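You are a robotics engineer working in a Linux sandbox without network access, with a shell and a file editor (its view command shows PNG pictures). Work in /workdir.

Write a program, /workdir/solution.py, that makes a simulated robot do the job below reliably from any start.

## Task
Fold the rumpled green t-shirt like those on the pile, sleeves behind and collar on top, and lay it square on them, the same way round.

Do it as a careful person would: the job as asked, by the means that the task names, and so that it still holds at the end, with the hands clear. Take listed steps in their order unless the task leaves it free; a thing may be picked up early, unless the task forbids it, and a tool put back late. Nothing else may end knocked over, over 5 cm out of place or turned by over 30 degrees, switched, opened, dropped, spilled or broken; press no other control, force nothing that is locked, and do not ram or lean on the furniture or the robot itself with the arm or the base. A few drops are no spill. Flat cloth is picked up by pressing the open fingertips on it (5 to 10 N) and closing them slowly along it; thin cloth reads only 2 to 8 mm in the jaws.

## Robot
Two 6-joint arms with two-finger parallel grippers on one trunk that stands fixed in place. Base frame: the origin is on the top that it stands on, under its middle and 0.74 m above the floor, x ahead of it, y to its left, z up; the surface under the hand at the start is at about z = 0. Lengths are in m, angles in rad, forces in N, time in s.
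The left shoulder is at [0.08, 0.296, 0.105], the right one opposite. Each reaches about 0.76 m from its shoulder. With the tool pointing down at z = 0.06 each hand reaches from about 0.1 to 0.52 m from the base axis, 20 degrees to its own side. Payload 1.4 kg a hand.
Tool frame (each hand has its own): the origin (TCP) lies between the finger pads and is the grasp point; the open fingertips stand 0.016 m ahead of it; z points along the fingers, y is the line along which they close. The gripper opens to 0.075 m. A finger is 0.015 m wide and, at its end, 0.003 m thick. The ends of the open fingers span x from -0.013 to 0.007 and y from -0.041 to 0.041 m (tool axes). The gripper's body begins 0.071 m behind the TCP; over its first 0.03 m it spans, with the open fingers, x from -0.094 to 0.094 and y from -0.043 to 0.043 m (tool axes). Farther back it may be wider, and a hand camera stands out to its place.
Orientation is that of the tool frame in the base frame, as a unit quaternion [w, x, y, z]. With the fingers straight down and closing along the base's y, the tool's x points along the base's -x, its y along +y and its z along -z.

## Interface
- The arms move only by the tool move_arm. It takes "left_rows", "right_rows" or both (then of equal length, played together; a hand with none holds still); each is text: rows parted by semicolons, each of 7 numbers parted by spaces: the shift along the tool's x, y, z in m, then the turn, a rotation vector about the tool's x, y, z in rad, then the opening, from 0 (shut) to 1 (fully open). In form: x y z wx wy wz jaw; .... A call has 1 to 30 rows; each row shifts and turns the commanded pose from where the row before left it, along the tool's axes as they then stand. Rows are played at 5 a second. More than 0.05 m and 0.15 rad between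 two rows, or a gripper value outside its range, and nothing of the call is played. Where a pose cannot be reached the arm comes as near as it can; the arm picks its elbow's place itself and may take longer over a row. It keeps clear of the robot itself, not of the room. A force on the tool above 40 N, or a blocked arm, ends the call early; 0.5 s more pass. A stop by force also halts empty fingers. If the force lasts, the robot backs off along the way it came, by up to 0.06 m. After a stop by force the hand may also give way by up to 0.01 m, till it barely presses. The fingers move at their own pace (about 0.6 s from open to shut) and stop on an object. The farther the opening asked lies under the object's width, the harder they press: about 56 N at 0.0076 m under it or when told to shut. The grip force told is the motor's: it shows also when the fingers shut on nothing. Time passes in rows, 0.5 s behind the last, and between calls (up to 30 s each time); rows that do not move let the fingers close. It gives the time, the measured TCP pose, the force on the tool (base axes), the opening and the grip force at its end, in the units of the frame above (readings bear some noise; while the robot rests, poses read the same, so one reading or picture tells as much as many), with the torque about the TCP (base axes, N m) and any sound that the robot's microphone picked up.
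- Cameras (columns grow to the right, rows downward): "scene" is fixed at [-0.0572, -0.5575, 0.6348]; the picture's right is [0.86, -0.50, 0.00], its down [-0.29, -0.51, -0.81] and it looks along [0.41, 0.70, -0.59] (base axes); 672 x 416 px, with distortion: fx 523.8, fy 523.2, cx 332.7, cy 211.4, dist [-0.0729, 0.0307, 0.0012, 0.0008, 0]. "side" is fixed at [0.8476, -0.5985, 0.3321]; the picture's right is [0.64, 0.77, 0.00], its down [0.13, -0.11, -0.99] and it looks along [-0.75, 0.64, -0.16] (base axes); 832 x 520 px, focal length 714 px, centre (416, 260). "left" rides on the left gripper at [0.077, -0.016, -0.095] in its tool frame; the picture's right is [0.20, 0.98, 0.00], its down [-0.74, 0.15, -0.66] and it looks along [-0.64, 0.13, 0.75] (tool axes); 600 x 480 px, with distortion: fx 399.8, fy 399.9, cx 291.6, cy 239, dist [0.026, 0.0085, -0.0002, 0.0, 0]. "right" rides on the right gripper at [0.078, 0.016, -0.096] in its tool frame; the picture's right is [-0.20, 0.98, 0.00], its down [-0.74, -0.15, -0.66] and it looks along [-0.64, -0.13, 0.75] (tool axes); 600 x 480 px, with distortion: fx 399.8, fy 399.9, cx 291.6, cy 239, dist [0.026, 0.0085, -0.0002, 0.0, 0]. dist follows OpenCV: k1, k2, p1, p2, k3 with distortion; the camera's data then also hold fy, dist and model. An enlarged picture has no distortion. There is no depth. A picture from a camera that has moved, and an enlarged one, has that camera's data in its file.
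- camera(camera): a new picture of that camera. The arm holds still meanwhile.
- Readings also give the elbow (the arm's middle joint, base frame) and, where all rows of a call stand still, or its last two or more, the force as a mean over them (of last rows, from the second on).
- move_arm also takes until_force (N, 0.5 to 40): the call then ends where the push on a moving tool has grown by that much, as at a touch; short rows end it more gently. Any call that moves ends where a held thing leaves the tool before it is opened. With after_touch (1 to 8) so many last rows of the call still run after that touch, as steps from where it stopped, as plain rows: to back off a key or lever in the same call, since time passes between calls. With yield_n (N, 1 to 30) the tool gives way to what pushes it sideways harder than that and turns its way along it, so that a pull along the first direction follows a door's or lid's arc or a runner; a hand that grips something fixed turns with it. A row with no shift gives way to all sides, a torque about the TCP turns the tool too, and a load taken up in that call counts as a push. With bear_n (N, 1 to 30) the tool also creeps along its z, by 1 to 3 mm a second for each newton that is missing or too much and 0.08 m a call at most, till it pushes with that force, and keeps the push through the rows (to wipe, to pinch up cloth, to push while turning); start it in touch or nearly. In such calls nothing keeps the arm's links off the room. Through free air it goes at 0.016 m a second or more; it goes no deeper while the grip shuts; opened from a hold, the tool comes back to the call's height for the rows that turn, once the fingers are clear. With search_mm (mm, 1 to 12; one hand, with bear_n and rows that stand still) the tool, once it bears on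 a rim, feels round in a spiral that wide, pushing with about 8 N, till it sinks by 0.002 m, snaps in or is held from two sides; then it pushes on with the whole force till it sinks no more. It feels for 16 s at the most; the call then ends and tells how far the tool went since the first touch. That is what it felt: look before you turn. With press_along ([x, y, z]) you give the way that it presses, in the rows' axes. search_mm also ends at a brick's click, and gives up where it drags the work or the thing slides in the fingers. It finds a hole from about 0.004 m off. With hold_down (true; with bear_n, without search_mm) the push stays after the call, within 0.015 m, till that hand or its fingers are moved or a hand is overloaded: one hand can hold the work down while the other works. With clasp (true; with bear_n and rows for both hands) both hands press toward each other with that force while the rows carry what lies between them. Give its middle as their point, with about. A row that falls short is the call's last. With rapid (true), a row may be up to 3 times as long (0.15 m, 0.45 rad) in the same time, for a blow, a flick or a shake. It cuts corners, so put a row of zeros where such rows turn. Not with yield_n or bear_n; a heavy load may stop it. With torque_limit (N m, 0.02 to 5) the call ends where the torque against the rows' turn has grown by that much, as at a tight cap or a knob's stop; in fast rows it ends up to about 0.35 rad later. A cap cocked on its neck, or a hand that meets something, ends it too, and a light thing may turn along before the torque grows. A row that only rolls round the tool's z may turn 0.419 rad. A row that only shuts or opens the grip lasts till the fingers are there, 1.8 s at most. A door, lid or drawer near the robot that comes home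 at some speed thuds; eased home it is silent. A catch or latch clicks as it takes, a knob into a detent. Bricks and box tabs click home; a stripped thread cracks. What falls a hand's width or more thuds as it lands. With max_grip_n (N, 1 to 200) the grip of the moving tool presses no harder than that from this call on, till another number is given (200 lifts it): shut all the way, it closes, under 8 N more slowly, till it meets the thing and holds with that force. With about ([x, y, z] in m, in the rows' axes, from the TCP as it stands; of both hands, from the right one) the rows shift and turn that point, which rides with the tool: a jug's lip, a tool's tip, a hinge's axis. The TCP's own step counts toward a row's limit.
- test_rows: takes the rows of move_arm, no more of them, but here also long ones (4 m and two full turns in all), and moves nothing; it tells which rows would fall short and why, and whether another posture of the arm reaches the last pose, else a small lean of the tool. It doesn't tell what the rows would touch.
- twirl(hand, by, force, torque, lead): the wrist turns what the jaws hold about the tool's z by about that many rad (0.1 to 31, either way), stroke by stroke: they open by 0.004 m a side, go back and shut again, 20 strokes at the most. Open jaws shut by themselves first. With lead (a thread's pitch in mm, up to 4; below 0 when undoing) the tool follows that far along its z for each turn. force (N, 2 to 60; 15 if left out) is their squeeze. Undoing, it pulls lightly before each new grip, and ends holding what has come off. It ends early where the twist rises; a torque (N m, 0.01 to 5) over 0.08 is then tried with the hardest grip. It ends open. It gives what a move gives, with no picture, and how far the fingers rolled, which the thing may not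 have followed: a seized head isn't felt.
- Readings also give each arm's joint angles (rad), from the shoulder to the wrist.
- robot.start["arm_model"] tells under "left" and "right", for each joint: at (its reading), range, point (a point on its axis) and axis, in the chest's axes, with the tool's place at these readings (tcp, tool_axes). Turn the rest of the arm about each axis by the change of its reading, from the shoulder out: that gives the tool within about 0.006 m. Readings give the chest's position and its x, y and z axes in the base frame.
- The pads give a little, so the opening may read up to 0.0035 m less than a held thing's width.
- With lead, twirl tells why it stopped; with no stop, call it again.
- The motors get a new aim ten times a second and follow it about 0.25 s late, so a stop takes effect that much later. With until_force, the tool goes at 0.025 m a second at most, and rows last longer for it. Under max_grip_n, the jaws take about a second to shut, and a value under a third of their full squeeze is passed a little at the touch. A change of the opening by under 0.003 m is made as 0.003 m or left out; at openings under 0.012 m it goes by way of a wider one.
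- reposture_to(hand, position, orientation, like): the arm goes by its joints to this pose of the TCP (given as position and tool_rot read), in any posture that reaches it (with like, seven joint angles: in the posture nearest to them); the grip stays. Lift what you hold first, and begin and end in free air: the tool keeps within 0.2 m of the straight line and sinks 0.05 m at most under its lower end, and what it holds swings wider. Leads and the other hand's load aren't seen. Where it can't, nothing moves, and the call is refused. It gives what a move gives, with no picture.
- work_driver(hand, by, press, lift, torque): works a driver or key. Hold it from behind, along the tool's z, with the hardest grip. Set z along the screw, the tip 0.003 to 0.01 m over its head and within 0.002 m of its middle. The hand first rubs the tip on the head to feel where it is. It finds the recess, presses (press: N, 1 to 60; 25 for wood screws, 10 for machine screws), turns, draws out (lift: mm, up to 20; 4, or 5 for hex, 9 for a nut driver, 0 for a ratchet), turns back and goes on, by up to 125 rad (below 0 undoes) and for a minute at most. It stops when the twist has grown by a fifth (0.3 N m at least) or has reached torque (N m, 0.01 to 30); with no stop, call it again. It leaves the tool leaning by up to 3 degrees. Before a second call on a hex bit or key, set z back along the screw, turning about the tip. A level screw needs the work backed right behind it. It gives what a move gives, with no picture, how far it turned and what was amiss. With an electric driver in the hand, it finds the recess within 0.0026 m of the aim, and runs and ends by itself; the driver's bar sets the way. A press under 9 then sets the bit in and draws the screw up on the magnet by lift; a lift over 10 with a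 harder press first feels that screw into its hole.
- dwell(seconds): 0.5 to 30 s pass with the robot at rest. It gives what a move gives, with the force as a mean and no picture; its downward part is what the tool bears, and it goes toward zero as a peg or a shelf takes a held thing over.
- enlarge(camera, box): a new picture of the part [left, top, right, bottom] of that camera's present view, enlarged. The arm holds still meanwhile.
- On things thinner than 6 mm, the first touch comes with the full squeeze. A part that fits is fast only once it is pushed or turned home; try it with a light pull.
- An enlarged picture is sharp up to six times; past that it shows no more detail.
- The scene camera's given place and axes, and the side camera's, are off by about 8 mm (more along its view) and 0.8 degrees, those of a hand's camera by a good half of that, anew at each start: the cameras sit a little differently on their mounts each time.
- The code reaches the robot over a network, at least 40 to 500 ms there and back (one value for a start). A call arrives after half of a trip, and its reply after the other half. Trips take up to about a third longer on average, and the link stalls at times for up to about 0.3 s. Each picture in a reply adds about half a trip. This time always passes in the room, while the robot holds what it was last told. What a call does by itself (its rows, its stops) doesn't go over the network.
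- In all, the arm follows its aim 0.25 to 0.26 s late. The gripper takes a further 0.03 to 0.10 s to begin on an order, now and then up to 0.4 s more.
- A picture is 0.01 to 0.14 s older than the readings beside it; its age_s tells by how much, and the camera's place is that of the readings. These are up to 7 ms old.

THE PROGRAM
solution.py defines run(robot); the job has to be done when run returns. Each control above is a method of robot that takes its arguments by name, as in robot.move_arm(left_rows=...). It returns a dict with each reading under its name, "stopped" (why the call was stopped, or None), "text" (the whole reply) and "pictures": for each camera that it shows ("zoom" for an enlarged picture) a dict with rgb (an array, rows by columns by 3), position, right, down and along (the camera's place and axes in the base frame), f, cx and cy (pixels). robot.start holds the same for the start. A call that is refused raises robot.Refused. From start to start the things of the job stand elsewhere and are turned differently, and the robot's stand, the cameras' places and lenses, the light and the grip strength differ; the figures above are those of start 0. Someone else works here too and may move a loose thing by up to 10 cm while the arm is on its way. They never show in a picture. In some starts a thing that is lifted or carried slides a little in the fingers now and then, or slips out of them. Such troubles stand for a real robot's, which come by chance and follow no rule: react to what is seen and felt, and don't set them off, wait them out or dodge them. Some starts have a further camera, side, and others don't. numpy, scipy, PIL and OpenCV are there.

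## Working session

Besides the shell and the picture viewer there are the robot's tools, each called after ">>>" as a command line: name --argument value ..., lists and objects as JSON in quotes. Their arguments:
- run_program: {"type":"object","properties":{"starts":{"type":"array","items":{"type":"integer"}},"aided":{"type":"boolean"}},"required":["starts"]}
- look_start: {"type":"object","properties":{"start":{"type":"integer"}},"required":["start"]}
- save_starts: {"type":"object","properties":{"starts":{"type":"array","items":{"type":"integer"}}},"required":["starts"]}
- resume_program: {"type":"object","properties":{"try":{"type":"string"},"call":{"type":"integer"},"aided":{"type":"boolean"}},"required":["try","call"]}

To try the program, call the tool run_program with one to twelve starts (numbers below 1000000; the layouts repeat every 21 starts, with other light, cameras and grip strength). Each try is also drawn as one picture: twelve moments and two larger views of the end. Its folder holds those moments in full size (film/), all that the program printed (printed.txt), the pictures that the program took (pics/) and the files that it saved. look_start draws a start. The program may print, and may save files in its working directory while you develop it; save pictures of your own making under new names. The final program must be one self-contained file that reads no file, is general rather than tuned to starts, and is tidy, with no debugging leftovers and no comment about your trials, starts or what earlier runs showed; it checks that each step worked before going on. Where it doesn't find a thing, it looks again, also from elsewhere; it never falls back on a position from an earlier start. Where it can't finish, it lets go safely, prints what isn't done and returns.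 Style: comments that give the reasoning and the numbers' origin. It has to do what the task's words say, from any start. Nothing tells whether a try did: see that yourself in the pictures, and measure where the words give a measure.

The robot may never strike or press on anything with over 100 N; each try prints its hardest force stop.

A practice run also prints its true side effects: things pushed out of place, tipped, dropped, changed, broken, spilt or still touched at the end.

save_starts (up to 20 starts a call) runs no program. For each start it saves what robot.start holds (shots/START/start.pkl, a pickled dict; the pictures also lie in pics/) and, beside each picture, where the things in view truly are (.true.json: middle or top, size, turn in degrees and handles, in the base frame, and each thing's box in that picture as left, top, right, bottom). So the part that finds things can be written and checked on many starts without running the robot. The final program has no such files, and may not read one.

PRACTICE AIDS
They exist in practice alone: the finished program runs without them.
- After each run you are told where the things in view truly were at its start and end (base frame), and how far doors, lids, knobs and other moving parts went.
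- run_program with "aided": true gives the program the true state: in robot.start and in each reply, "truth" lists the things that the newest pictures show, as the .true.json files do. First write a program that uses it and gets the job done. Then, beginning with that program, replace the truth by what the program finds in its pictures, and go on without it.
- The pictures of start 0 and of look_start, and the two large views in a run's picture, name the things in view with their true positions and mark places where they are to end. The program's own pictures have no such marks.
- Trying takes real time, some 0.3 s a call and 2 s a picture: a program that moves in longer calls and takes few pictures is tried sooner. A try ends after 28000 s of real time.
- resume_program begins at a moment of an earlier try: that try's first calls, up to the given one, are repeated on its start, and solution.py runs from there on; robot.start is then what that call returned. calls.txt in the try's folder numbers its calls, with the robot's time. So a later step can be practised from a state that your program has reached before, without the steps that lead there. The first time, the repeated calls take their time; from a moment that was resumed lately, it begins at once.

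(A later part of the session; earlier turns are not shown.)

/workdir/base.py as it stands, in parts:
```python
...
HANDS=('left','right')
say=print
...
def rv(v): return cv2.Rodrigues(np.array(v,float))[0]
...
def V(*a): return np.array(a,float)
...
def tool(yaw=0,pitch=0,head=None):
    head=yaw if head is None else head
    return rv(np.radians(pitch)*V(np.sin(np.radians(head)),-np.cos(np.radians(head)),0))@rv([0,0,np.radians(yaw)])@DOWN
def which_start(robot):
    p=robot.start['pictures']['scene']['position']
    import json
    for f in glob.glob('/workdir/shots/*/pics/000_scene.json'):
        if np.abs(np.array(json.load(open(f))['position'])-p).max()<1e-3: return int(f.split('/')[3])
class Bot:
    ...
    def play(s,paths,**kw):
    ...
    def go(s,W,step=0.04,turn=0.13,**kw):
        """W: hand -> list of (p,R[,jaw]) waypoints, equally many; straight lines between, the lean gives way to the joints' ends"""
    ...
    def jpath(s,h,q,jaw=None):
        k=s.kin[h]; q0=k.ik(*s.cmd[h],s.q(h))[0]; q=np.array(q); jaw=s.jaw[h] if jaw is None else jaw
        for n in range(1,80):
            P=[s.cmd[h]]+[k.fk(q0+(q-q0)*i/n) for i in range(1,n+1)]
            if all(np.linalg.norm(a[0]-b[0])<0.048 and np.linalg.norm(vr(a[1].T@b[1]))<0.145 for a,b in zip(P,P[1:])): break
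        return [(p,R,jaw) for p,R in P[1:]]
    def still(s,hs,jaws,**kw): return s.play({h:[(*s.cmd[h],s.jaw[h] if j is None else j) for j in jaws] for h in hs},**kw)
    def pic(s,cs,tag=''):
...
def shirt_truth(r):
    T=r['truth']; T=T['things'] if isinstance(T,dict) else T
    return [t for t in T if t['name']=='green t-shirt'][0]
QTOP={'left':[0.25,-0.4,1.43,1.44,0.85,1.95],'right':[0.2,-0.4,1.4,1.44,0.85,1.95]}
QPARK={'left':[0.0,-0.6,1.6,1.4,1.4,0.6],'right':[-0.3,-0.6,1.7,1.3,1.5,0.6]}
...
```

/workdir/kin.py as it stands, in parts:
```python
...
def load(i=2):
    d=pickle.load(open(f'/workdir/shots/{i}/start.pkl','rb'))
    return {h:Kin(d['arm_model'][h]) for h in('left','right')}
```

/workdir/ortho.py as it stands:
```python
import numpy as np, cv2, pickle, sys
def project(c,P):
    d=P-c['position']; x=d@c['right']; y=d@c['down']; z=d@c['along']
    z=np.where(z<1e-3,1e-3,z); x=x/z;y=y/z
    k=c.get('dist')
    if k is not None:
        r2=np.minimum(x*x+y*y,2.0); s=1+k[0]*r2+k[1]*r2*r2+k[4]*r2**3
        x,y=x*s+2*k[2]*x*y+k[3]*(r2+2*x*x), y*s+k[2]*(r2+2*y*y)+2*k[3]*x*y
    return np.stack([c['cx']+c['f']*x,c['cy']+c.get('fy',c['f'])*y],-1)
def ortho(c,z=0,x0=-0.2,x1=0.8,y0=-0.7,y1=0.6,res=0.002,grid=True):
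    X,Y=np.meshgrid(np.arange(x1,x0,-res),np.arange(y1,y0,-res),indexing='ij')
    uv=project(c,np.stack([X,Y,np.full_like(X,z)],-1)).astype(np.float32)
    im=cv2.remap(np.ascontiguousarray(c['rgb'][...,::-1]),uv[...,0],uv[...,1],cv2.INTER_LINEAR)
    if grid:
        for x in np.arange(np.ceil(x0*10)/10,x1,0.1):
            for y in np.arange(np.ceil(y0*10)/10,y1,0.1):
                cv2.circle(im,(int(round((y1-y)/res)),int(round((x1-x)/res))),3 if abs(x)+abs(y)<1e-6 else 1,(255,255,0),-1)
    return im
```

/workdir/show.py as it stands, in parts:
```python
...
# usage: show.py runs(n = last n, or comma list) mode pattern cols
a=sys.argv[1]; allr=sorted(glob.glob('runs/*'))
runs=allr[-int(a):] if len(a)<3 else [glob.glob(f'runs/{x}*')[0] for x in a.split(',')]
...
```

```bash
cd /workdir; for s in 1 3 11; do echo == $s; grep -v own runs/007_start$s/log.txt | head -12| cut -c1-200; done; grep -h '>>' runs/007*/log.txt | cut -c1-150 | sort | uniq -c; python3 show.py 007_start0,007_start8,007_start11 r 'left_pinch|right_lift' 4 1400
```

```text
== 1
[1] real 2 clock 3.6 rows 16  
     l [0.172 0.223 0.068] err [ 2.  0. 40.] [-0.  0.  0.] F [0.9, 0.2, 0.0] gap 0.075 0.0
     r [ 0.365 -0.027  0.06 ] err [ 1.  0. 32.] [ 1. -0. -1.] F [0.0, 0.4, 1.7] gap 0.075 0.0
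     >> left hand out of reach, approached as far as the arm can: row 15 (row 15: the arm would meet the robot's body; short by 0.011 m and 0.0 rad)
[2] real 1 clock 5.6 rows 7 {'bear_n': 7} 
     l [0.172 0.222 0.048] err [  1.  -1. -20.] [-0. -0.  0.] F [1.9, -0.9, 3.3] gap 0.075 0.0
     r [ 0.365 -0.027  0.038] err [ -0.   0. -22.] [-0.  0.  0.] F [0.5, 0.1, 1.5] gap 0.075 0.1
[5] real 1 clock 7.3 rows 3 {'bear_n': 7} 
     l [0.172 0.22  0.046] err [-1. -1. -2.] [-0.  0. -0.] F [2.1, -0.9, 2.5] gap 0.0 41.5
     r [ 0.365 -0.028  0.033] err [ 0. -0. -5.] [ 0. -0.  0.] F [0.2, -0.3, 1.3] gap 0.0 41.1
[8] real 1 clock 8.5 rows 2  
     l [0.166 0.225 0.084] err [-4.  2. -6.] [ 1.  1. -0.] F [0.8, 0.3, -1.4] gap 0.0 40.7
== 3
[1] real 3 clock 4.0 rows 16  
     l [0.399 0.104 0.034] err [ 1. -1.  6.] [-1. -1.  1.] F [0.8, -0.2, 2.0] gap 0.0451 0.1
     r [ 0.249 -0.172  0.031] err [3. 2. 3.] [ 0. -0.  0.] F [0.4, 0.0, 2.5] gap 0.0451 0.1
[2] real 10 clock 6.2 rows 7 {'bear_n': 7} 
     l [0.398 0.104 0.021] err [ 1. -1. -7.] [-0. -1.  0.] F [1.0, -1.6, 7.0] gap 0.0448 0.1
     r [ 0.249 -0.172  0.018] err [  3.   2. -10.] [ 0. -0.  0.] F [-0.8, -0.3, 5.4] gap 0.0451 0.0
[5] real 66 clock 13.0 rows 1 {'bear_n': 7} 
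     l [0.404 0.103 0.02 ] err [ 5. -1. -2.] [ 0. -1. -0.] F [1.7, -1.7, 8.9] gap 0.0037 13.5
     r [ 0.248 -0.17   0.017] err [-1.  1. -1.] [ 0.  0. -0.] F [-0.2, 0.0, 8.8] gap 0.003 57.7
[8] real 23 clock 15.5 rows 3  
     l [0.394 0.109 0.062] err [ -3.   4. -28.] [1. 3. 0.] F [1.3, -1.2, -1.8] gap 0.0037 13.6
     r [ 0.243 -0.174  0.075] err [ -3.  -1. -15.] [-1.  1. -0.] F [0.7, 1.0, -3.2] gap 0.003 57.9
== 11
[1] real 3 clock 4.4 rows 16  
     l [0.196 0.07  0.032] err [ 2. -2.  4.] [-0. -0.  0.] F [0.1, 0.2, 1.1] gap 0.0441 0.0
     r [ 0.401 -0.169  0.034] err [ 1. -0.  6.] [ 0. -1. -0.] F [-0.1, -0.1, 1.1] gap 0.0441 0.0
[2] real 9 clock 6.4 rows 7 {'bear_n': 12} 
     l [0.195 0.069 0.02 ] err [ 2. -2. -8.] [-0. -0.  0.] F [1.7, -0.5, 11.3] gap 0.0437 0.1
     r [ 0.401 -0.17   0.018] err [  1.  -1. -10.] [ 0. -1. -0.] F [0.6, 2.1, 9.4] gap 0.0441 0.3
[5] real 16 clock 8.6 rows 1 {'bear_n': 12} 
     l [0.194 0.066 0.019] err [-1. -3. -0.] [-1.  0. -0.] F [1.2, -1.2, 13.7] gap 0.0032 56.2
     r [ 0.402 -0.172  0.017] err [ 1. -2. -1.] [-1. -1.  0.] F [0.4, 0.6, 11.6] gap 0.0032 55.7
[8] real 12 clock 10.2 rows 3  
     l [0.192 0.075 0.068] err [ -2.   4. -22.] [ 2.  1. -0.] F [0.7, -0.5, -2.1] gap 0.0032 56.2
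     r [ 0.399 -0.169  0.061] err [ -1.  -0. -29.] [-0.  2.  0.] F [-1.9, -2.2, -1.9] gap 0.0032 56.0
      1      >> left hand out of reach, approached as far as the arm can: row 1 (row 1: the arm would meet the robot's body; short by 0.005 m and 0.0 rad)
      1      >> left hand out of reach, approached as far as the arm can: row 1 (row 1: the arm would meet the robot's body; short by 0.013 m and 0.0 rad)
      1      >> left hand out of reach, approached as far as the arm can: row 15 (row 15: the arm would meet the robot's body; short by 0.011 m and 0.0 rad)
      1      >> left hand out of reach, approached as far as the arm can: row 3 (row 3: the arm would meet the robot's body; short by 0.008 m and 0.0 rad)
      1      >> right hand out of reach, approached as far as the arm can: row 2 (row 2: the arm would meet the robot's body; short by 0.004 m and 0.0 rad)
['runs/007_start0', 'runs/007_start8', 'runs/007_start11'] 12
```

View /workdir/v/a.png

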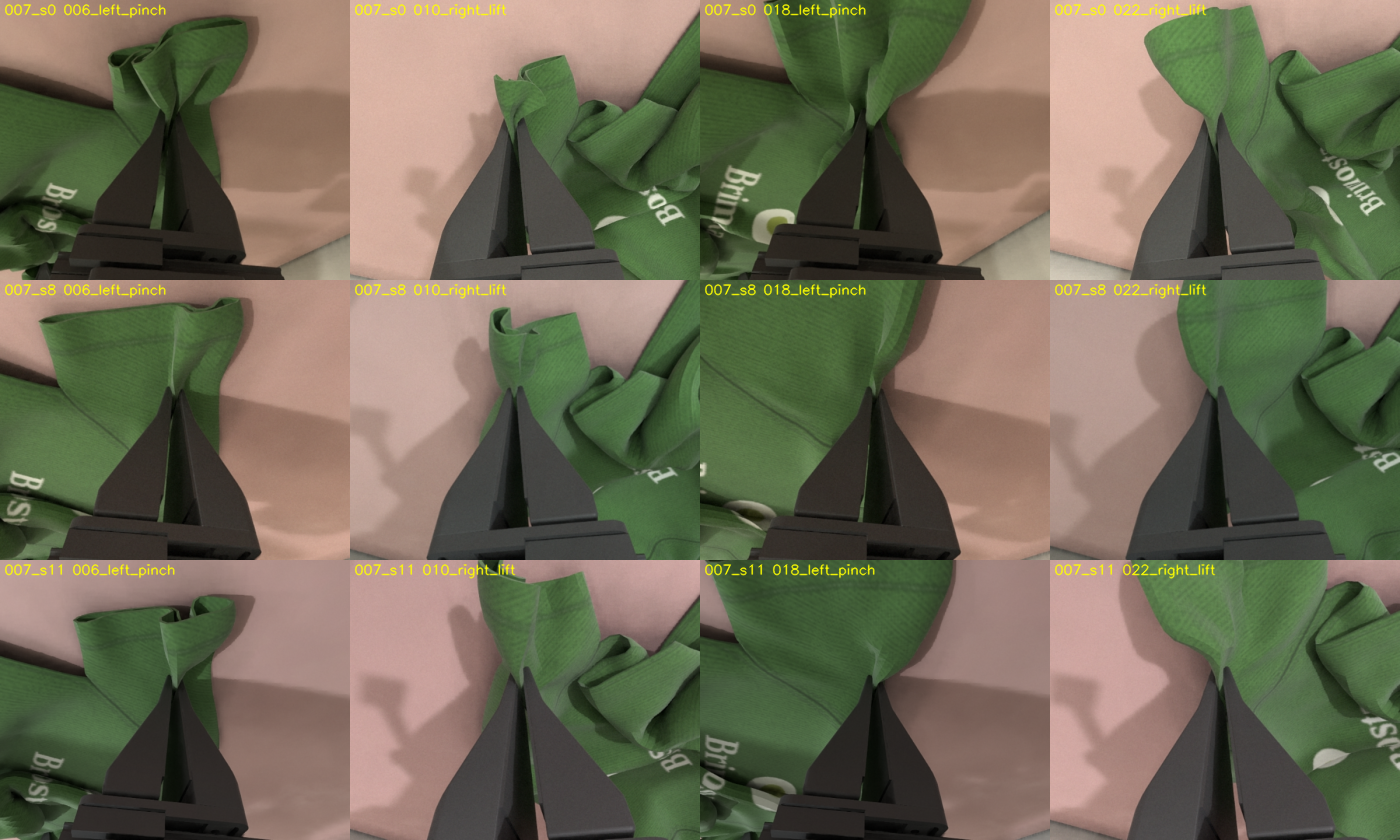

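```bash
cd /workdir; cat >> base.py <<'E'
def pinch(b,hs,force=9):
    j=b.jaw[hs[0]]
    for _ in range(3):
        b.still(hs,[j]*6,bear_n=force)
        if all(b.last[h+'_wrist_force'][2]>force*0.5 for h in hs): break
    b.still(hs,[j/2,0,0])
    if b.last['stopped']: b.still(hs,[0])
    return [b.last[h+'_finger_gap'] for h in hs]
def seq(*ws): return {h:[w[h] for w in ws] for h in ws[0]}
S={'left':1,'right':-1}
def look(b,tag='top'):
    b.play({'left':b.jpath('left',QPARK['left'],1),'right':b.jpath('right',QTOP['right'],1)})
    b.pic('right scene',tag)
E
cat > e4.py <<'E'
def run(robot):
    b=Bot(robot); k=which_start(robot)
    t=shirt_truth(robot.start)
    if k==10:
        r=robot.test_rows(left_rows='0 -0.1 0 0 0 0 1;0 -0.1 0 0 0 0 1;0 -0.1 0 0 0 0 1;0 0.1 0 0 0 0 1',right_rows='0 0.1 0 0 0 0 1;0 0.1 0 0 0 0 1;0 0.1 0 0 0 0 1;0 -0.1 0 0 0 0 1'); say(r)
        r=robot.test_rows(left_rows='0.1 0 0 0 0 0 1;0.1 0 0.05 0 0 0 1;0.1 0 0 0 0 0 1'); say(r)
        r=robot.test_rows(left_rows='0.1 0 0 0 0 0 1'); say(r)
    c=np.array(t['centre']);n=np.array(t['neck']); a=np.arctan2(n[1]-c[1],n[0]-c[0]); A=rv([0,0,a]); c[2]=0
    O=np.array(t['own_corners'])*[1,1,0]; n[2]=0
    f={19:0.5,3:0.7,10:0.88}.get(k,0.5)
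    NL=c+A@[0.175,0.04,0]; NR=c+A@[0.185,-0.01,0]
    G={'left':NL+(O[3]-NL)*f-A@[0.005,0,0],'right':NR+(O[2]-NR)*f-A@[0.0,0,0]}
    half=0.045+0.21*f*0.93
    a=np.degrees(a)
    yw=45 if f<0.6 else 65
    Rg={'left':tool(a-yw,0),'right':tool(a+yw,0)}
    b.go({h:[(G[h]+[0,0,0.08],Rg[h],0.6),(G[h]+[0,0,0.028],Rg[h])] for h in HANDS})
    say(pinch(b,HANDS))
    b.pic('left right','pinch')
    y0=0.0
    def W(x,z,pit,hw=half): return {h:(V(x,y0+S[h]*hw,z),tool(-S[h]*yw,pit,0)) for h in HANDS}
    b.go(seq({h:(G[h]+[0,0,0.08],None) for h in HANDS},W(0.35,0.25,30,half),W(0.36,0.49,70)),step=0.04)
    b.pic('scene side','hang')
    b.go(seq(W(0.55,0.49,75)),step=0.04)
    b.pic('scene side','hang2')
    b.go(seq(W(0.57,0.38,65),W(0.42,0.22,45),W(0.25,0.06,15),W(0.21,0.035,5)),step=0.03)
    b.pic('scene side','laid')
    b.still(HANDS,[0.6])
    b.go({h:[(b.cmd[h][0]+[0,0,0.12],None)] for h in HANDS})
    look(b)
E
cat base.py e4.py > solution.py
```

```text
(no output)
```

>>> run_program --starts '[19,3,10]' --aided true

```text
start 19: the program ran to its end; ended at 27 s after 19 calls; force stops 0; side effects: none; picture: runs/008_start19/film.png
truly, at the start (base frame, m): green t-shirt middle [0.3, 0.038, 0.009], its own corners (two of the hem, then the upper outer ends) [[0.129, 0.14, 0.002], [0.202, -0.089, 0.002], [0.341, -0.167, 0.002], [0.37, 0.263, 0.003]], the middle of its top edge [0.471, 0.017, 0.002], 64% lying open; folded green t-shirt middle [0.298, -0.417, 0.031], turned -89.0 degrees; folded green t-shirt middle [0.309, -0.424, 0.01], turned -91.0 degrees
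truly, at the end (base frame, m): green t-shirt middle [0.357, -0.004, 0.005], its own corners (two of the hem, then the upper outer ends) [[0.538, 0.152, 0.002], [0.58, -0.15, 0.002], [0.247, -0.244, 0.008], [0.27, 0.195, 0.001]], the middle of its top edge [0.167, -0.008, 0.002], 94% lying open
[0.0021, 0.0026]

start 3: the program ran to its end; ended at 38 s after 19 calls; force stops 0; side effects: none; picture: runs/008_start3/film.png
truly, at the start (base frame, m): green t-shirt middle [0.274, -0.023, 0.009], its own corners (two of the hem, then the upper outer ends) [[0.162, 0.141, 0.002], [0.131, -0.097, 0.002], [0.224, -0.226, 0.002], [0.432, 0.151, 0.003]], the middle of its top edge [0.42, -0.115, 0.002], 64% lying open; folded green t-shirt middle [0.298, -0.417, 0.031], turned -89.0 degrees; folded green t-shirt middle [0.309, -0.424, 0.01], turned -91.0 degrees
truly, at the end (base frame, m): green t-shirt middle [0.35, -0.001, 0.006], its own corners (two of the hem, then the upper outer ends) [[0.493, 0.161, 0.002], [0.485, -0.153, 0.002], [0.247, -0.243, 0.011], [0.23, 0.236, 0.014]], the middle of its top edge [0.292, -0.006, 0.006], 76% lying open
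[0.003, 0.0019]

start 10: the program ran to its end; ended at 34 s after 22 calls; force stops 0; side effects: none; picture: runs/008_start10/film.png
truly, at the start (base frame, m): green t-shirt middle [0.291, 0.029, 0.009], its own corners (two of the hem, then the upper outer ends) [[0.136, 0.155, 0.002], [0.176, -0.082, 0.002], [0.302, -0.179, 0.002], [0.392, 0.242, 0.003]], the middle of its top edge [0.457, -0.016, 0.002], 64% lying open; folded green t-shirt middle [0.298, -0.417, 0.031], turned -89.0 degrees; folded green t-shirt middle [0.309, -0.424, 0.01], turned -91.0 degrees
truly, at the end (base frame, m): green t-shirt middle [0.336, 0.0, 0.005], its own corners (two of the hem, then the upper outer ends) [[0.55, 0.163, 0.002], [0.542, -0.153, 0.004], [0.214, -0.243, 0.015], [0.217, 0.244, 0.016]], the middle of its top edge [0.301, -0.001, 0.014], 80% lying open
 the base axes)', 'truth': [{'name': 'green t-shirt', 'centre': [0.291, 0.029, 0.009], 'corners': [[0.383, 0.25, 0.003], [0.136, 0.155, 0.002], [0.289, -0.182, 0.003], [0.471, -0.033, 0.007]], 'top_z': 0.051, 'own_corners': [[0.136, 0.155, 0.002], [0.176, -0.082, 0.002], [0.302, -0.179, 0.002], [0.392, 0.242, 0.003]], 'lies_open': 0.64, 'neck': [0.457, -0.016, 0.002]}, {'name': 'folded green t-shirt', 'centre': [0.298, -0.417, 0.031], 'size': [0.189, 0.229, 0.021], 'yaw': -89.0, 'tilt': 0, 'foot_top_z': [0.021, 0.042]}, {'name': 'folded green t-shirt', 'centre': [0.309, -0.424, 0.01], 'size': [0.189, 0.229, 0.021], 'yaw': -91.0, 'tilt': 0, 'foot_top_z': [-0.002, 0.022]}], 'pictures': {}}
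{'stopped': None, 'text': "left hand would fall short: row 3 (row 3: the arm would meet the robot's body; short by 0.1 m and 0.0 rad; no clear posture reaches the last pose from here)", 'left hand would fall short': "row 3 (row 3: the arm would meet the robot's body; short by 0.1 m and 0.0 rad; no clear posture reaches the last pose from here)", 'truth': [{'name': 'green t-shirt', 'centre': [0.291, 0.029, 0.009], 'corners': [[0.383, 0.25, 0.003], [0.136, 0.155, 0.002], [0.289, -0.182, 0.003], [0.471, -0.033, 0.007]], 'top_z': 0.051, 'own_corners': [[0.136, 0.155, 0.002], [0.176, -0.082, 0.002], [0.302, -0.179, 0.002], [0.392, 0.242, 0.003]], 'lies_open': 0.64, 'neck': [0.457, -0.016, 0.002]}, {'name': 'folded green t-shirt', 'centre': [0.298, -0.417, 0.031], 'size': [0.189, 0.229, 0.021], 'yaw': -89.0, 'tilt': 0, 'foot_top_z': [0.021, 0.042]}, {'name': 'folded green t-shirt', 'centre': [0.309, -0.424, 0.01], 'size': [0.189, 0.229, 0.021], 'yaw': -91.0, 'tilt': 0, 'foot_top_z': [-0.002, 0.022]}], 'pictures': {}}
{'stopped': None, 'text': 'every row is in reach', 'every row is in reach': '', 'truth': [{'name': 'green t-shirt', 'centre': [0.291, 0.029, 0.009], 'corners': [[0.383, 0.25, 0.003], [0.136, 0.155, 0.002], [0.289, -0.182, 0.003], [0.471, -0.033, 0.007]], 'top_z': 0.051, 'own_corners': [[0.136, 0.155, 0.002], [0.176, -0.082, 0.002], [0.302, -0.179, 0.002], [0.392, 0.242, 0.003]], 'lies_open': 0.64, 'neck': [0.457, -0.016, 0.002]}, {'name': 'folded green t-shirt', 'centre': [0.298, -0.417, 0.031], 'size': [0.189, 0.229, 0.021], 'yaw': -89.0, 'tilt': 0, 'foot_top_z': [0.021, 0.042]}, {'name': 'folded green t-shirt', 'centre': [0.309, -0.424, 0.01], 'size': [0.189, 0.229, 0.021], 'yaw': -91.0, 'tilt': 0, 'foot_top_z': [-0.002, 0.022]}], 'pictures': {}}
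[0.0039, 0.0043]
```

```bash
cd /workdir; python3 show.py 3 r 'side_hang2|scene_hang2|scene_laid|right_top' 4 1800; R=$(ls -d runs/* | tail -3); grep -h -E '>>|real' $(for r in $R; do echo $r/log.txt; done) | cut -c1-200
```

```text
['runs/008_start10', 'runs/008_start19', 'runs/008_start3'] 12
[1] real 2 clock 4.0 rows 13  
[2] real 5 clock 5.9 rows 6 {'bear_n': 9} 
[3] real 26 clock 12.4 rows 3  
[6] real 15 clock 16.7 rows 14  
[9] real 7 clock 19.1 rows 5  
[12] real 19 clock 24.9 rows 22  
[15] real 5 clock 26.7 rows 1  
[16] real 3 clock 28.0 rows 3  
[17] real 3 clock 33.1 rows 22  
[1] real 1 clock 2.5 rows 9  
[2] real 4 clock 4.3 rows 6 {'bear_n': 9} 
[3] real 15 clock 6.9 rows 3  
[6] real 22 clock 11.0 rows 14  
[9] real 6 clock 13.1 rows 5  
[12] real 21 clock 18.7 rows 22  
[15] real 8 clock 21.0 rows 1  
[16] real 4 clock 22.3 rows 3  
[17] real 4 clock 26.8 rows 19  
[1] real 2 clock 4.0 rows 16  
[2] real 5 clock 6.1 rows 6 {'bear_n': 9} 
[3] real 25 clock 12.9 rows 3  
[6] real 24 clock 17.9 rows 15  
[9] real 7 clock 20.9 rows 5  
[12] real 20 clock 27.2 rows 22  
[15] real 5 clock 29.6 rows 1  
[16] real 3 clock 31.1 rows 3  
[17] real 3 clock 36.4 rows 22  
```

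View /workdir/v/a.png

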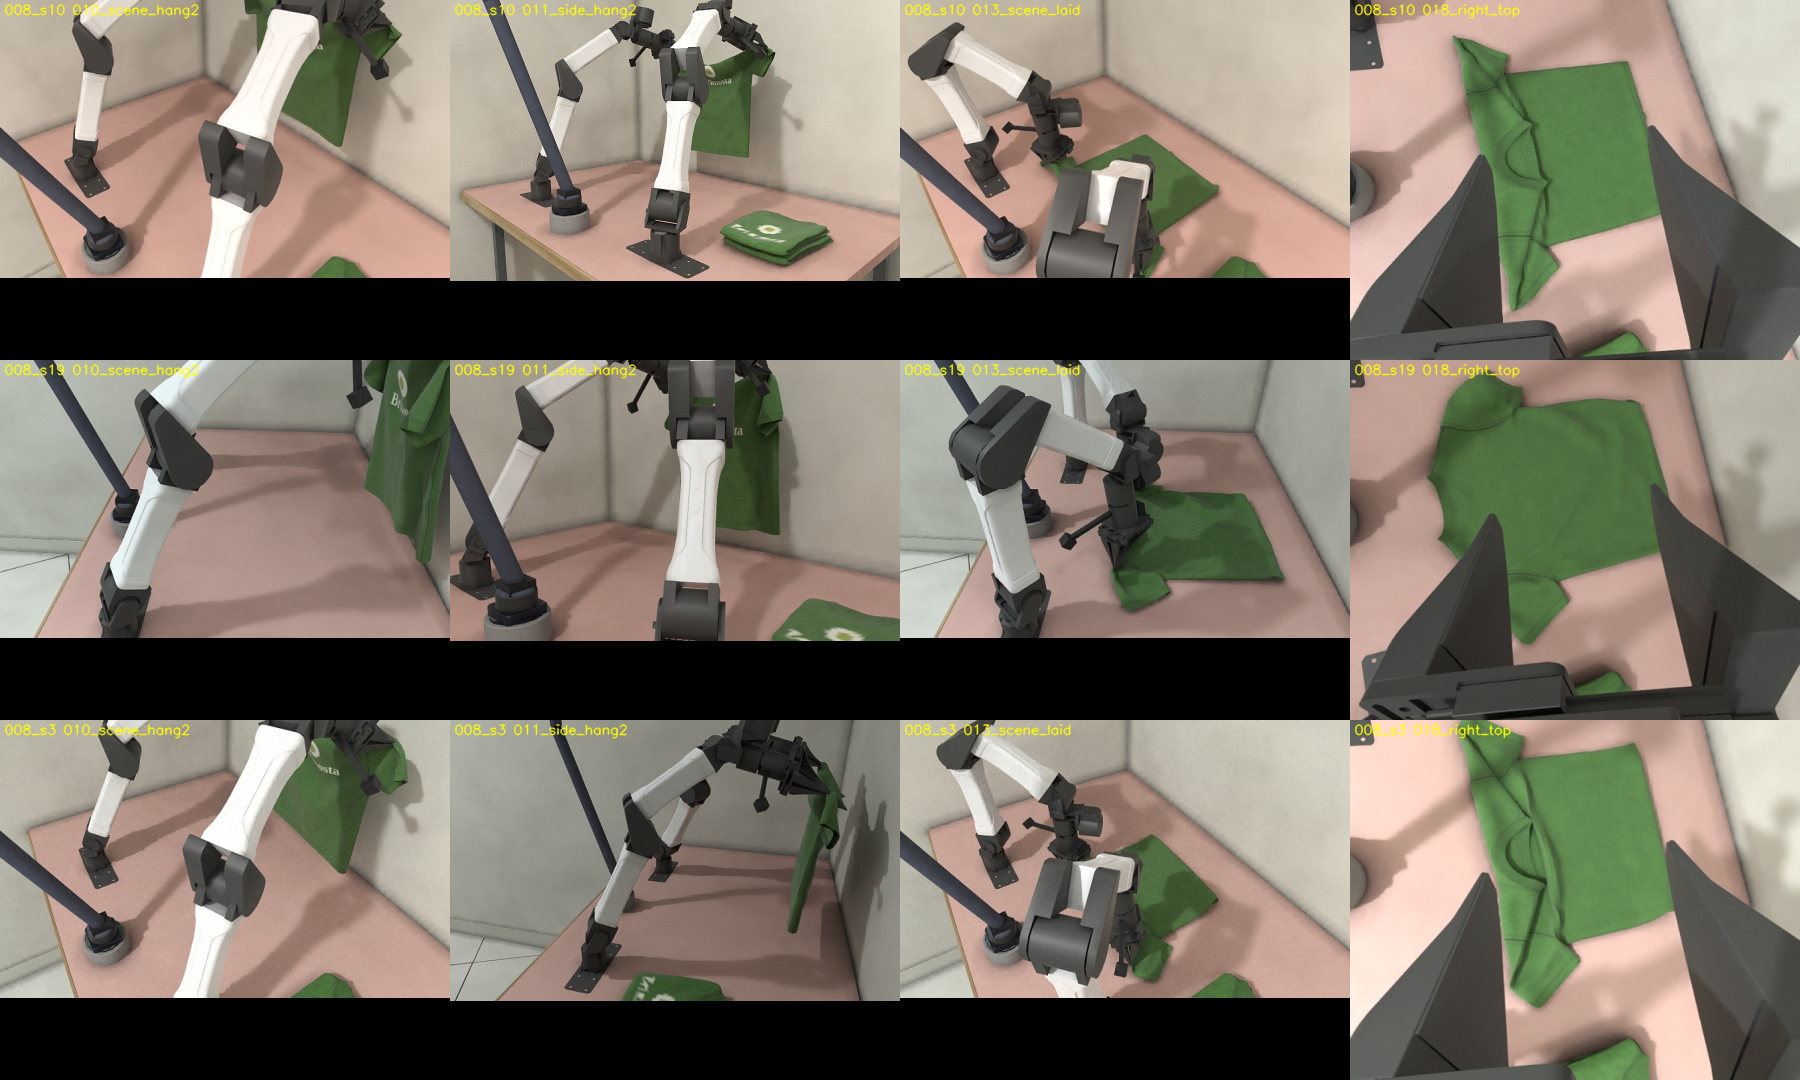

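```bash
cd /workdir; cat > meas.py <<'E'
import pickle,sys
from ortho import *
from scipy.optimize import least_squares
r=pickle.load(open('runs/008_start19/pic_018_right_top.pkl','rb')); c=r['pictures']['right']
r2=pickle.load(open('runs/008_start19/pic_019_scene_top.pkl','rb')); c2=r2['pictures']['scene']
o=[ortho(k,0.003,0.05,0.7,-0.35,0.35,0.001) for k in (c,c2)]
for im in o:
  for t in r['truth']:
    for q in t.get('own_corners',[])+([t['neck']] if 'neck' in t else []): cv2.circle(im,(int((0.35-q[1])*1000),int((0.7-q[0])*1000)),3,(0,0,255),-1)
cv2.imwrite('v/a.png',np.hstack(o))
E
python3 meas.py
```

```text
(no output)
```

View /workdir/v/a.png

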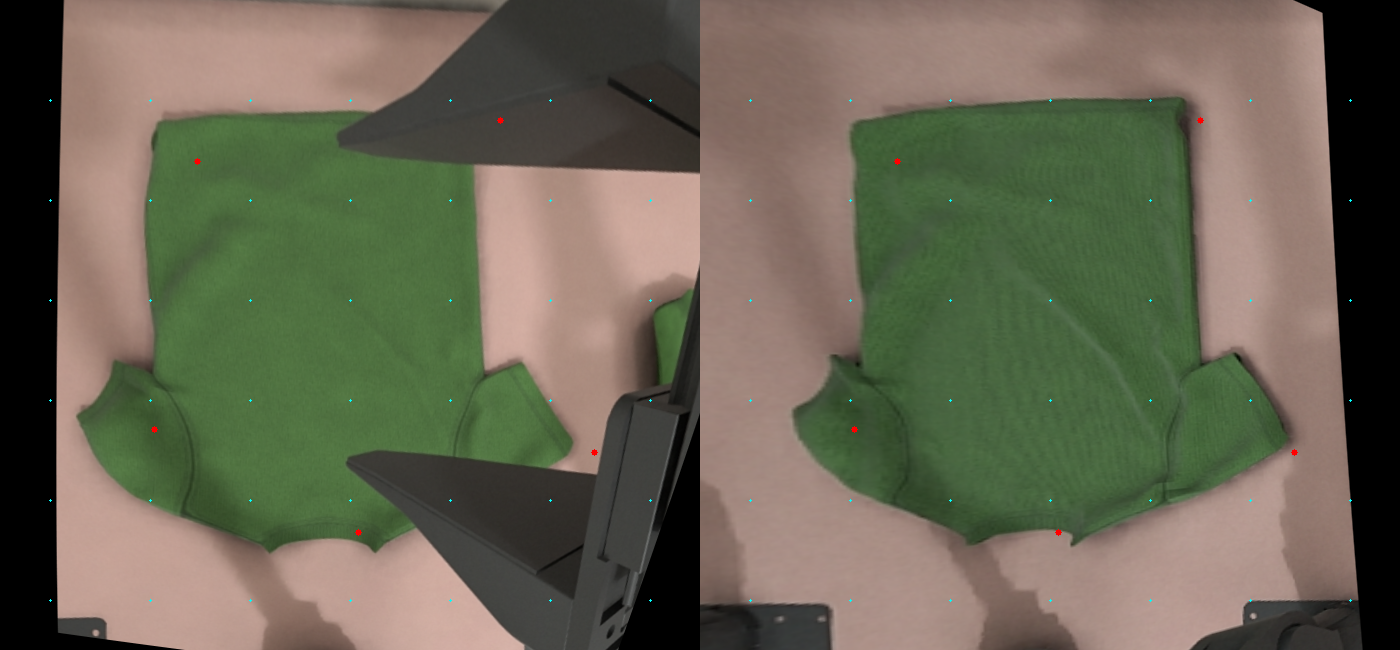

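>>> save_starts --starts '[40,61,82,103,124,145,166,187,208,229,250]'

```text
shots/40: start.pkl, pics/000_scene.true.json, pics/000_right.true.json, pics/000_left.true.json, pics/000_side.true.json
shots/61: start.pkl, pics/000_scene.true.json, pics/000_right.true.json, pics/000_left.true.json, pics/000_side.true.json
shots/82: start.pkl, pics/000_scene.true.json, pics/000_right.true.json, pics/000_left.true.json, pics/000_side.true.json
shots/103: start.pkl, pics/000_scene.true.json, pics/000_right.true.json, pics/000_left.true.json, pics/000_side.true.json
shots/124: start.pkl, pics/000_scene.true.json, pics/000_right.true.json, pics/000_left.true.json, pics/000_side.true.json
shots/145: start.pkl, pics/000_scene.true.json, pics/000_right.true.json, pics/000_left.true.json, pics/000_side.true.json
shots/166: start.pkl, pics/000_scene.true.json, pics/000_right.true.json, pics/000_left.true.json, pics/000_side.true.json
shots/187: start.pkl, pics/000_scene.true.json, pics/000_right.true.json, pics/000_left.true.json, pics/000_side.true.json
shots/208: start.pkl, pics/000_scene.true.json, pics/000_right.true.json, pics/000_left.true.json, pics/000_side.true.json
shots/229: start.pkl, pics/000_scene.true.json, pics/000_right.true.json, pics/000_left.true.json, pics/000_side.true.json
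shots/250: start.pkl, pics/000_scene.true.json, pics/000_right.true.json, pics/000_left.true.json, pics/000_side.true.json
```

```bash
cd /workdir; cat >> base.py <<'E'
def flip(b,t,y0=0.0):
    c=np.array(t['centre']);n=np.array(t['neck']); a=np.arctan2(n[1]-c[1],n[0]-c[0]); A=rv([0,0,a]); c[2]=0
    O=np.array(t['own_corners'])*[1,1,0]
    f=0.47
    NL=c+A@[0.175,0.04,0]; NR=c+A@[0.185,-0.01,0]
    G={'left':NL+(O[3]-NL)*f-A@[0.005,0,0],'right':NR+(O[2]-NR)*f-A@[0.005,0,0]}
    half=0.138
    a=np.degrees(a); yw=45
    Rg={'left':tool(a-yw,0),'right':tool(a+yw,0)}
    b.go({h:[(G[h]+[0,0,0.08],Rg[h],0.6),(G[h]+[0,0,0.028],Rg[h])] for h in HANDS})
    g=pinch(b,HANDS)
    def W(x,z,pit,hw=half): return {h:(V(x,y0+S[h]*hw,z),tool(-S[h]*yw,pit,0)) for h in HANDS}
    b.go(seq({h:(G[h]+[0,0,0.08],None) for h in HANDS},W(0.35,0.25,30,half),W(0.38,0.49,70),W(0.53,0.49,75)),step=0.045)
    b.go(seq(W(0.55,0.38,65),W(0.40,0.22,45),W(0.23,0.06,15),W(0.18,0.035,5)),step=0.035)
    b.still(HANDS,[0.5])
    b.go({h:[(b.cmd[h][0]+[0,0,0.10],None)] for h in HANDS})
    return g
E
cat > e6.py <<'E'
def run(robot):
    b=Bot(robot); k=which_start(robot)//21
    g=flip(b,shirt_truth(robot.start)); look(b,'flat')
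    t=b.truth; O=np.array(t['own_corners'])*[1,1,0]; n=np.array(t['neck'])*[1,1,0]
    hm=(O[0]+O[1])/2; ax=(n-hm)/np.linalg.norm(n-hm); lat=np.cross(ax,Z); yaw=np.degrees(np.arctan2(-ax[1],-ax[0]))
    def P(s,t,z=0): return hm+ax*s+lat*t+Z*z
    SL=(0.285,0.205); AP=(0.22,0.15); MID=(0.13,0.15); HEM=(0.03,0.15)
    plan,lean=[([AP],30),([AP],0),([MID,SL],30),([SL,HEM],30),([SL,HEM],0),([SL,MID],30),([HEM,SL],30),([SL,HEM],50),([SL,(0.07,0.15)],30),([(0.18,0.15)],45),([MID],30),([SL],30)][k]
    out=[]
    home={h:b.jpath(h,[0.0,0.1,1.3,1.4,1.57,0])[-1] for h in HANDS}
    b.play({h:b.jpath(h,[0.0,0.1,1.3,1.4,1.57,0]) for h in HANDS})
    for h in HANDS:
        sg=S[h]
        for i,(s,tt) in enumerate(plan):
            R0=tool(yaw,0)
            b.go({h:[(P(s,sg*tt,0.08),R0,0.45),(P(s,sg*tt,0.028),R0)]})
            out+=pinch(b,[h])
            rad=tt-0.012-0.088
            way=[(P(s,sg*(0.088+rad*np.cos(a)),0.03+0.95*rad*np.sin(a)+0.008*a/np.pi),tool(yaw,lean*a/np.pi,yaw+90*sg)) for a in np.radians([35,70,105,140,165,180])]
            b.go({h:way},step=0.025)
            b.still([h],[0.4])
            b.go({h:[(b.cmd[h][0]-sg*lat*0.02+Z*0.02,None),(b.cmd[h][0]+Z*0.09,R0)]})
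            b.pic('side',f'{h}{i}')
        b.go({h:[home[h]]})
    look(b,'sides')
    say(plan,lean,g,out)
E
cat base.py e6.py > solution.py
```

```text
(no output)
```

>>> run_program --starts '[19,40,61,82,103,124,145,166,187,208,229,250]' --aided true

```text
start 19: the program ran to its end; ended at 64 s after 30 calls; force stops 0; side effects: none; picture: runs/010_start19/film.png
truly, at the start (base frame, m): green t-shirt middle [0.3, 0.038, 0.009], its own corners (two of the hem, then the upper outer ends) [[0.129, 0.14, 0.002], [0.202, -0.089, 0.002], [0.341, -0.167, 0.002], [0.37, 0.263, 0.003]], the middle of its top edge [0.471, 0.017, 0.002], 64% lying open; folded green t-shirt middle [0.298, -0.417, 0.031], turned -89.0 degrees; folded green t-shirt middle [0.309, -0.424, 0.01], turned -91.0 degrees
truly, at the end (base frame, m): green t-shirt middle [0.324, 0.004, 0.01], its own corners (two of the hem, then the upper outer ends) [[0.446, 0.17, 0.006], [0.483, -0.129, 0.002], [0.256, -0.126, 0.02], [0.261, 0.113, 0.021]], the middle of its top edge [0.137, -0.008, 0.008], 56% lying open
[(0.22, 0.15)] 30 [0.0042, 0.0044] [0.0034, 0.0029]

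start 40: the program ran to its end; ended at 58 s after 30 calls; force stops 0; side effects: none; picture: runs/010_start40/film.png
truly, at the start (base frame, m): green t-shirt middle [0.3, 0.038, 0.009], its own corners (two of the hem, then the upper outer ends) [[0.129, 0.14, 0.002], [0.202, -0.089, 0.002], [0.341, -0.167, 0.002], [0.37, 0.263, 0.003]], the middle of its top edge [0.471, 0.017, 0.002], 64% lying open; folded green t-shirt middle [0.298, -0.417, 0.031], turned -89.0 degrees; folded green t-shirt middle [0.309, -0.424, 0.01], turned -91.0 degrees
truly, at the end (base frame, m): green t-shirt middle [0.392, 0.145, 0.02], its own corners (two of the hem, then the upper outer ends) [[0.512, 0.225, 0.002], [0.45, 0.054, 0.002], [0.542, 0.096, 0.001], [0.245, 0.165, 0.022]], the middle of its top edge [0.328, 0.066, 0.002], 31% lying open
[(0.22, 0.15)] 0 [0.0028, 0.0006] [0.0015, 0.0]

start 61: the program ran to its end; ended at 89 s after 44 calls; force stops 0; side effects: none; picture: runs/010_start61/film.png
truly, at the start (base frame, m): green t-shirt middle [0.3, 0.038, 0.009], its own corners (two of the hem, then the upper outer ends) [[0.129, 0.14, 0.002], [0.202, -0.089, 0.002], [0.341, -0.167, 0.002], [0.37, 0.263, 0.003]], the middle of its top edge [0.471, 0.017, 0.002], 64% lying open; folded green t-shirt middle [0.298, -0.417, 0.031], turned -89.0 degrees; folded green t-shirt middle [0.309, -0.424, 0.01], turned -91.0 degrees
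truly, at the end (base frame, m): green t-shirt middle [0.334, 0.021, 0.008], its own corners (two of the hem, then the upper outer ends) [[0.479, 0.162, 0.004], [0.537, -0.146, 0.015], [0.228, -0.015, 0.019], [0.274, 0.212, 0.007]], the middle of its top edge [0.14, -0.005, 0.002], 65% lying open
[(0.13, 0.15), (0.285, 0.205)] 30 [0.0042, 0.0044] [0.0022, 0.0, 0.0, 0.0031]

start 82: the program ran to its end; ended at 104 s after 44 calls; force stops 0; side effects: none; picture: runs/010_start82/film.png
truly, at the start (base frame, m): green t-shirt middle [0.3, 0.038, 0.009], its own corners (two of the hem, then the upper outer ends) [[0.129, 0.14, 0.002], [0.202, -0.089, 0.002], [0.341, -0.167, 0.002], [0.37, 0.263, 0.003]], the middle of its top edge [0.471, 0.017, 0.002], 64% lying open; folded green t-shirt middle [0.298, -0.417, 0.031], turned -89.0 degrees; folded green t-shirt middle [0.309, -0.424, 0.01], turned -91.0 degrees
truly, at the end (base frame, m): green t-shirt middle [0.337, 0.0, 0.006], its own corners (two of the hem, then the upper outer ends) [[0.444, 0.157, 0.008], [0.479, -0.136, 0.01], [0.231, -0.236, 0.005], [0.261, 0.155, 0.001]], the middle of its top edge [0.15, 0.008, 0.003], 79% lying open
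[(0.285, 0.205), (0.03, 0.15)] 30 [0.003, 0.0044] [0.0, 0.0019, 0.0, 0.0]

start 103: the program ran to its end; ended at 90 s after 44 calls; force stops 0; side effects: none; picture: runs/010_start103/film.png
truly, at the start (base frame, m): green t-shirt middle [0.3, 0.038, 0.009], its own corners (two of the hem, then the upper outer ends) [[0.129, 0.14, 0.002], [0.202, -0.089, 0.002], [0.341, -0.167, 0.002], [0.37, 0.263, 0.003]], the middle of its top edge [0.471, 0.017, 0.002], 64% lying open; folded green t-shirt middle [0.298, -0.417, 0.031], turned -89.0 degrees; folded green t-shirt middle [0.309, -0.424, 0.01], turned -91.0 degrees
truly, at the end (base frame, m): green t-shirt middle [0.338, 0.019, 0.008], its own corners (two of the hem, then the upper outer ends) [[0.548, 0.159, 0.007], [0.561, -0.098, 0.018], [0.264, 0.008, 0.024], [0.256, 0.051, 0.017]], the middle of its top edge [0.17, 0.012, 0.025], 59% lying open
[(0.285, 0.205), (0.03, 0.15)] 0 [0.003, 0.003] [0.0017, 0.0, 0.0017, 0.0]

start 124: the program ran to its end; ended at 99 s after 44 calls; force stops 0; side effects: none; picture: runs/010_start124/film.png
truly, at the start (base frame, m): green t-shirt middle [0.3, 0.038, 0.009], its own corners (two of the hem, then the upper outer ends) [[0.129, 0.14, 0.002], [0.202, -0.089, 0.002], [0.341, -0.167, 0.002], [0.37, 0.263, 0.003]], the middle of its top edge [0.471, 0.017, 0.002], 64% lying open; folded green t-shirt middle [0.298, -0.417, 0.031], turned -89.0 degrees; folded green t-shirt middle [0.309, -0.424, 0.01], turned -91.0 degrees
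truly, at the end (base frame, m): green t-shirt middle [0.335, -0.019, 0.005], its own corners (two of the hem, then the upper outer ends) [[0.472, 0.156, 0.002], [0.554, -0.139, 0.002], [0.235, -0.242, 0.001], [0.261, -0.019, 0.017]], the middle of its top edge [0.142, -0.005, 0.002], 78% lying open
[(0.285, 0.205), (0.13, 0.15)] 30 [0.0043, 0.004] [0.0024, 0.0, 0.0, 0.0]

start 145: the program ran to its end; ended at 110 s after 45 calls; force stops 1, the hardest at 40 N; side effects: none; picture: runs/010_start145/film.png
truly, at the start (base frame, m): green t-shirt middle [0.3, 0.038, 0.009], its own corners (two of the hem, then the upper outer ends) [[0.129, 0.14, 0.002], [0.202, -0.089, 0.002], [0.341, -0.167, 0.002], [0.37, 0.263, 0.003]], the middle of its top edge [0.471, 0.017, 0.002], 64% lying open; folded green t-shirt middle [0.298, -0.417, 0.031], turned -89.0 degrees; folded green t-shirt middle [0.309, -0.424, 0.01], turned -91.0 degrees
truly, at the end (base frame, m): green t-shirt middle [0.352, 0.019, 0.008], its own corners (two of the hem, then the upper outer ends) [[0.556, 0.163, 0.026], [0.541, -0.019, 0.027], [0.249, 0.02, 0.03], [0.274, 0.053, 0.022]], the middle of its top edge [0.202, 0.016, 0.024], 58% lying open
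[(0.03, 0.15), (0.285, 0.205)] 30 [0.0049, 0.0043] [0.0, 0.0026, 0.0023, 0.002]

start 166: the program ran to its end; ended at 103 s after 44 calls; force stops 0; side effects: none; picture: runs/010_start166/film.png
truly, at the start (base frame, m): green t-shirt middle [0.3, 0.038, 0.009], its own corners (two of the hem, then the upper outer ends) [[0.129, 0.14, 0.002], [0.202, -0.089, 0.002], [0.341, -0.167, 0.002], [0.37, 0.263, 0.003]], the middle of its top edge [0.471, 0.017, 0.002], 64% lying open; folded green t-shirt middle [0.298, -0.417, 0.031], turned -89.0 degrees; folded green t-shirt middle [0.309, -0.424, 0.01], turned -91.0 degrees
truly, at the end (base frame, m): green t-shirt middle [0.347, -0.01, 0.007], its own corners (two of the hem, then the upper outer ends) [[0.529, 0.193, 0.002], [0.544, -0.018, 0.024], [0.276, -0.239, 0.01], [0.251, 0.019, 0.016]], the middle of its top edge [0.178, -0.015, 0.034], 70% lying open
[(0.285, 0.205), (0.03, 0.15)] 50 [0.0043, 0.003] [0.003, 0.0, 0.0, 0.0024]

start 187: the program ran to its end; ended at 92 s after 44 calls; force stops 0; side effects: none; picture: runs/010_start187/film.png
truly, at the start (base frame, m): green t-shirt middle [0.3, 0.038, 0.009], its own corners (two of the hem, then the upper outer ends) [[0.129, 0.14, 0.002], [0.202, -0.089, 0.002], [0.341, -0.167, 0.002], [0.37, 0.263, 0.003]], the middle of its top edge [0.471, 0.017, 0.002], 64% lying open; folded green t-shirt middle [0.298, -0.417, 0.031], turned -89.0 degrees; folded green t-shirt middle [0.309, -0.424, 0.01], turned -91.0 degrees
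truly, at the end (base frame, m): green t-shirt middle [0.326, 0.006, 0.009], its own corners (two of the hem, then the upper outer ends) [[0.463, 0.165, 0.002], [0.514, -0.127, 0.008], [0.226, -0.005, 0.031], [0.227, 0.008, 0.02]], the middle of its top edge [0.135, -0.005, 0.002], 58% lying open
[(0.285, 0.205), (0.07, 0.15)] 30 [0.0041, 0.0041] [0.0019, 0.0, 0.0019, 0.0]

start 208: the program ran to its end; ended at 58 s after 30 calls; force stops 0; side effects: none; picture: runs/010_start208/film.png
truly, at the start (base frame, m): green t-shirt middle [0.3, 0.038, 0.009], its own corners (two of the hem, then the upper outer ends) [[0.129, 0.14, 0.002], [0.202, -0.089, 0.002], [0.341, -0.167, 0.002], [0.37, 0.263, 0.003]], the middle of its top edge [0.471, 0.017, 0.002], 64% lying open; folded green t-shirt middle [0.298, -0.417, 0.031], turned -89.0 degrees; folded green t-shirt middle [0.309, -0.424, 0.01], turned -91.0 degrees
truly, at the end (base frame, m): green t-shirt middle [0.333, -0.008, 0.006], its own corners (two of the hem, then the upper outer ends) [[0.462, 0.159, 0.002], [0.556, -0.135, 0.002], [0.223, -0.247, 0.008], [0.301, 0.191, 0.008]], the middle of its top edge [0.185, -0.003, 0.019], 79% lying open
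[(0.18, 0.15)] 45 [0.0032, 0.0028] [0.002, 0.0]

start 229: the program ran to its end; ended at 67 s after 30 calls; force stops 0; side effects: none; picture: runs/010_start229/film.png
truly, at the start (base frame, m): green t-shirt middle [0.3, 0.038, 0.009], its own corners (two of the hem, then the upper outer ends) [[0.129, 0.14, 0.002], [0.202, -0.089, 0.002], [0.341, -0.167, 0.002], [0.37, 0.263, 0.003]], the middle of its top edge [0.471, 0.017, 0.002], 64% lying open; folded green t-shirt middle [0.298, -0.417, 0.031], turned -89.0 degrees; folded green t-shirt middle [0.309, -0.424, 0.01], turned -91.0 degrees
truly, at the end (base frame, m): green t-shirt middle [0.379, 0.144, 0.016], its own corners (two of the hem, then the upper outer ends) [[0.534, 0.228, 0.002], [0.427, 0.092, 0.002], [0.431, 0.073, 0.001], [0.214, 0.252, 0.007]], the middle of its top edge [0.296, 0.129, 0.003], 40% lying open
[(0.13, 0.15)] 30 [0.0043, 0.0] [0.0, 0.0]

start 250: the program ran to its end; ended at 63 s after 30 calls; force stops 0; side effects: none; picture: runs/010_start250/film.png
truly, at the start (base frame, m): green t-shirt middle [0.3, 0.038, 0.009], its own corners (two of the hem, then the upper outer ends) [[0.129, 0.14, 0.002], [0.202, -0.089, 0.002], [0.341, -0.167, 0.002], [0.37, 0.263, 0.003]], the middle of its top edge [0.471, 0.017, 0.002], 64% lying open; folded green t-shirt middle [0.298, -0.417, 0.031], turned -89.0 degrees; folded green t-shirt middle [0.309, -0.424, 0.01], turned -91.0 degrees
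truly, at the end (base frame, m): green t-shirt middle [0.337, 0.014, 0.009], its own corners (two of the hem, then the upper outer ends) [[0.52, 0.181, 0.004], [0.535, -0.13, 0.002], [0.283, -0.01, 0.034], [0.283, 0.03, 0.019]], the middle of its top edge [0.143, -0.002, 0.002], 61% lying open
[(0.285, 0.205)] 30 [0.004, 0.0026] [0.002, 0.002]
```

```bash
cd /workdir; sed -i "s/allr=sorted(glob.glob('runs\/\*'))/allr=sorted(glob.glob('runs\/*'),key=lambda r:(r[5:8],int(re.findall(r'start(\\\\d+)',r)[0])))/" show.py; python3 show.py 12 r 'right_(flat|sides)' 6 1900; grep -h '>>' runs/009*/log.txt | cut -c1-150 | sort | uniq -c
```

```text
['runs/010_start19', 'runs/010_start40', 'runs/010_start61', 'runs/010_start82', 'runs/010_start103', 'runs/010_start124', 'runs/010_start145', 'runs/010_start166', 'runs/010_start187', 'runs/010_start208', 'runs/010_start229', 'runs/010_start250'] 24grep: runs/009*/log.txt: No such file or directory
```

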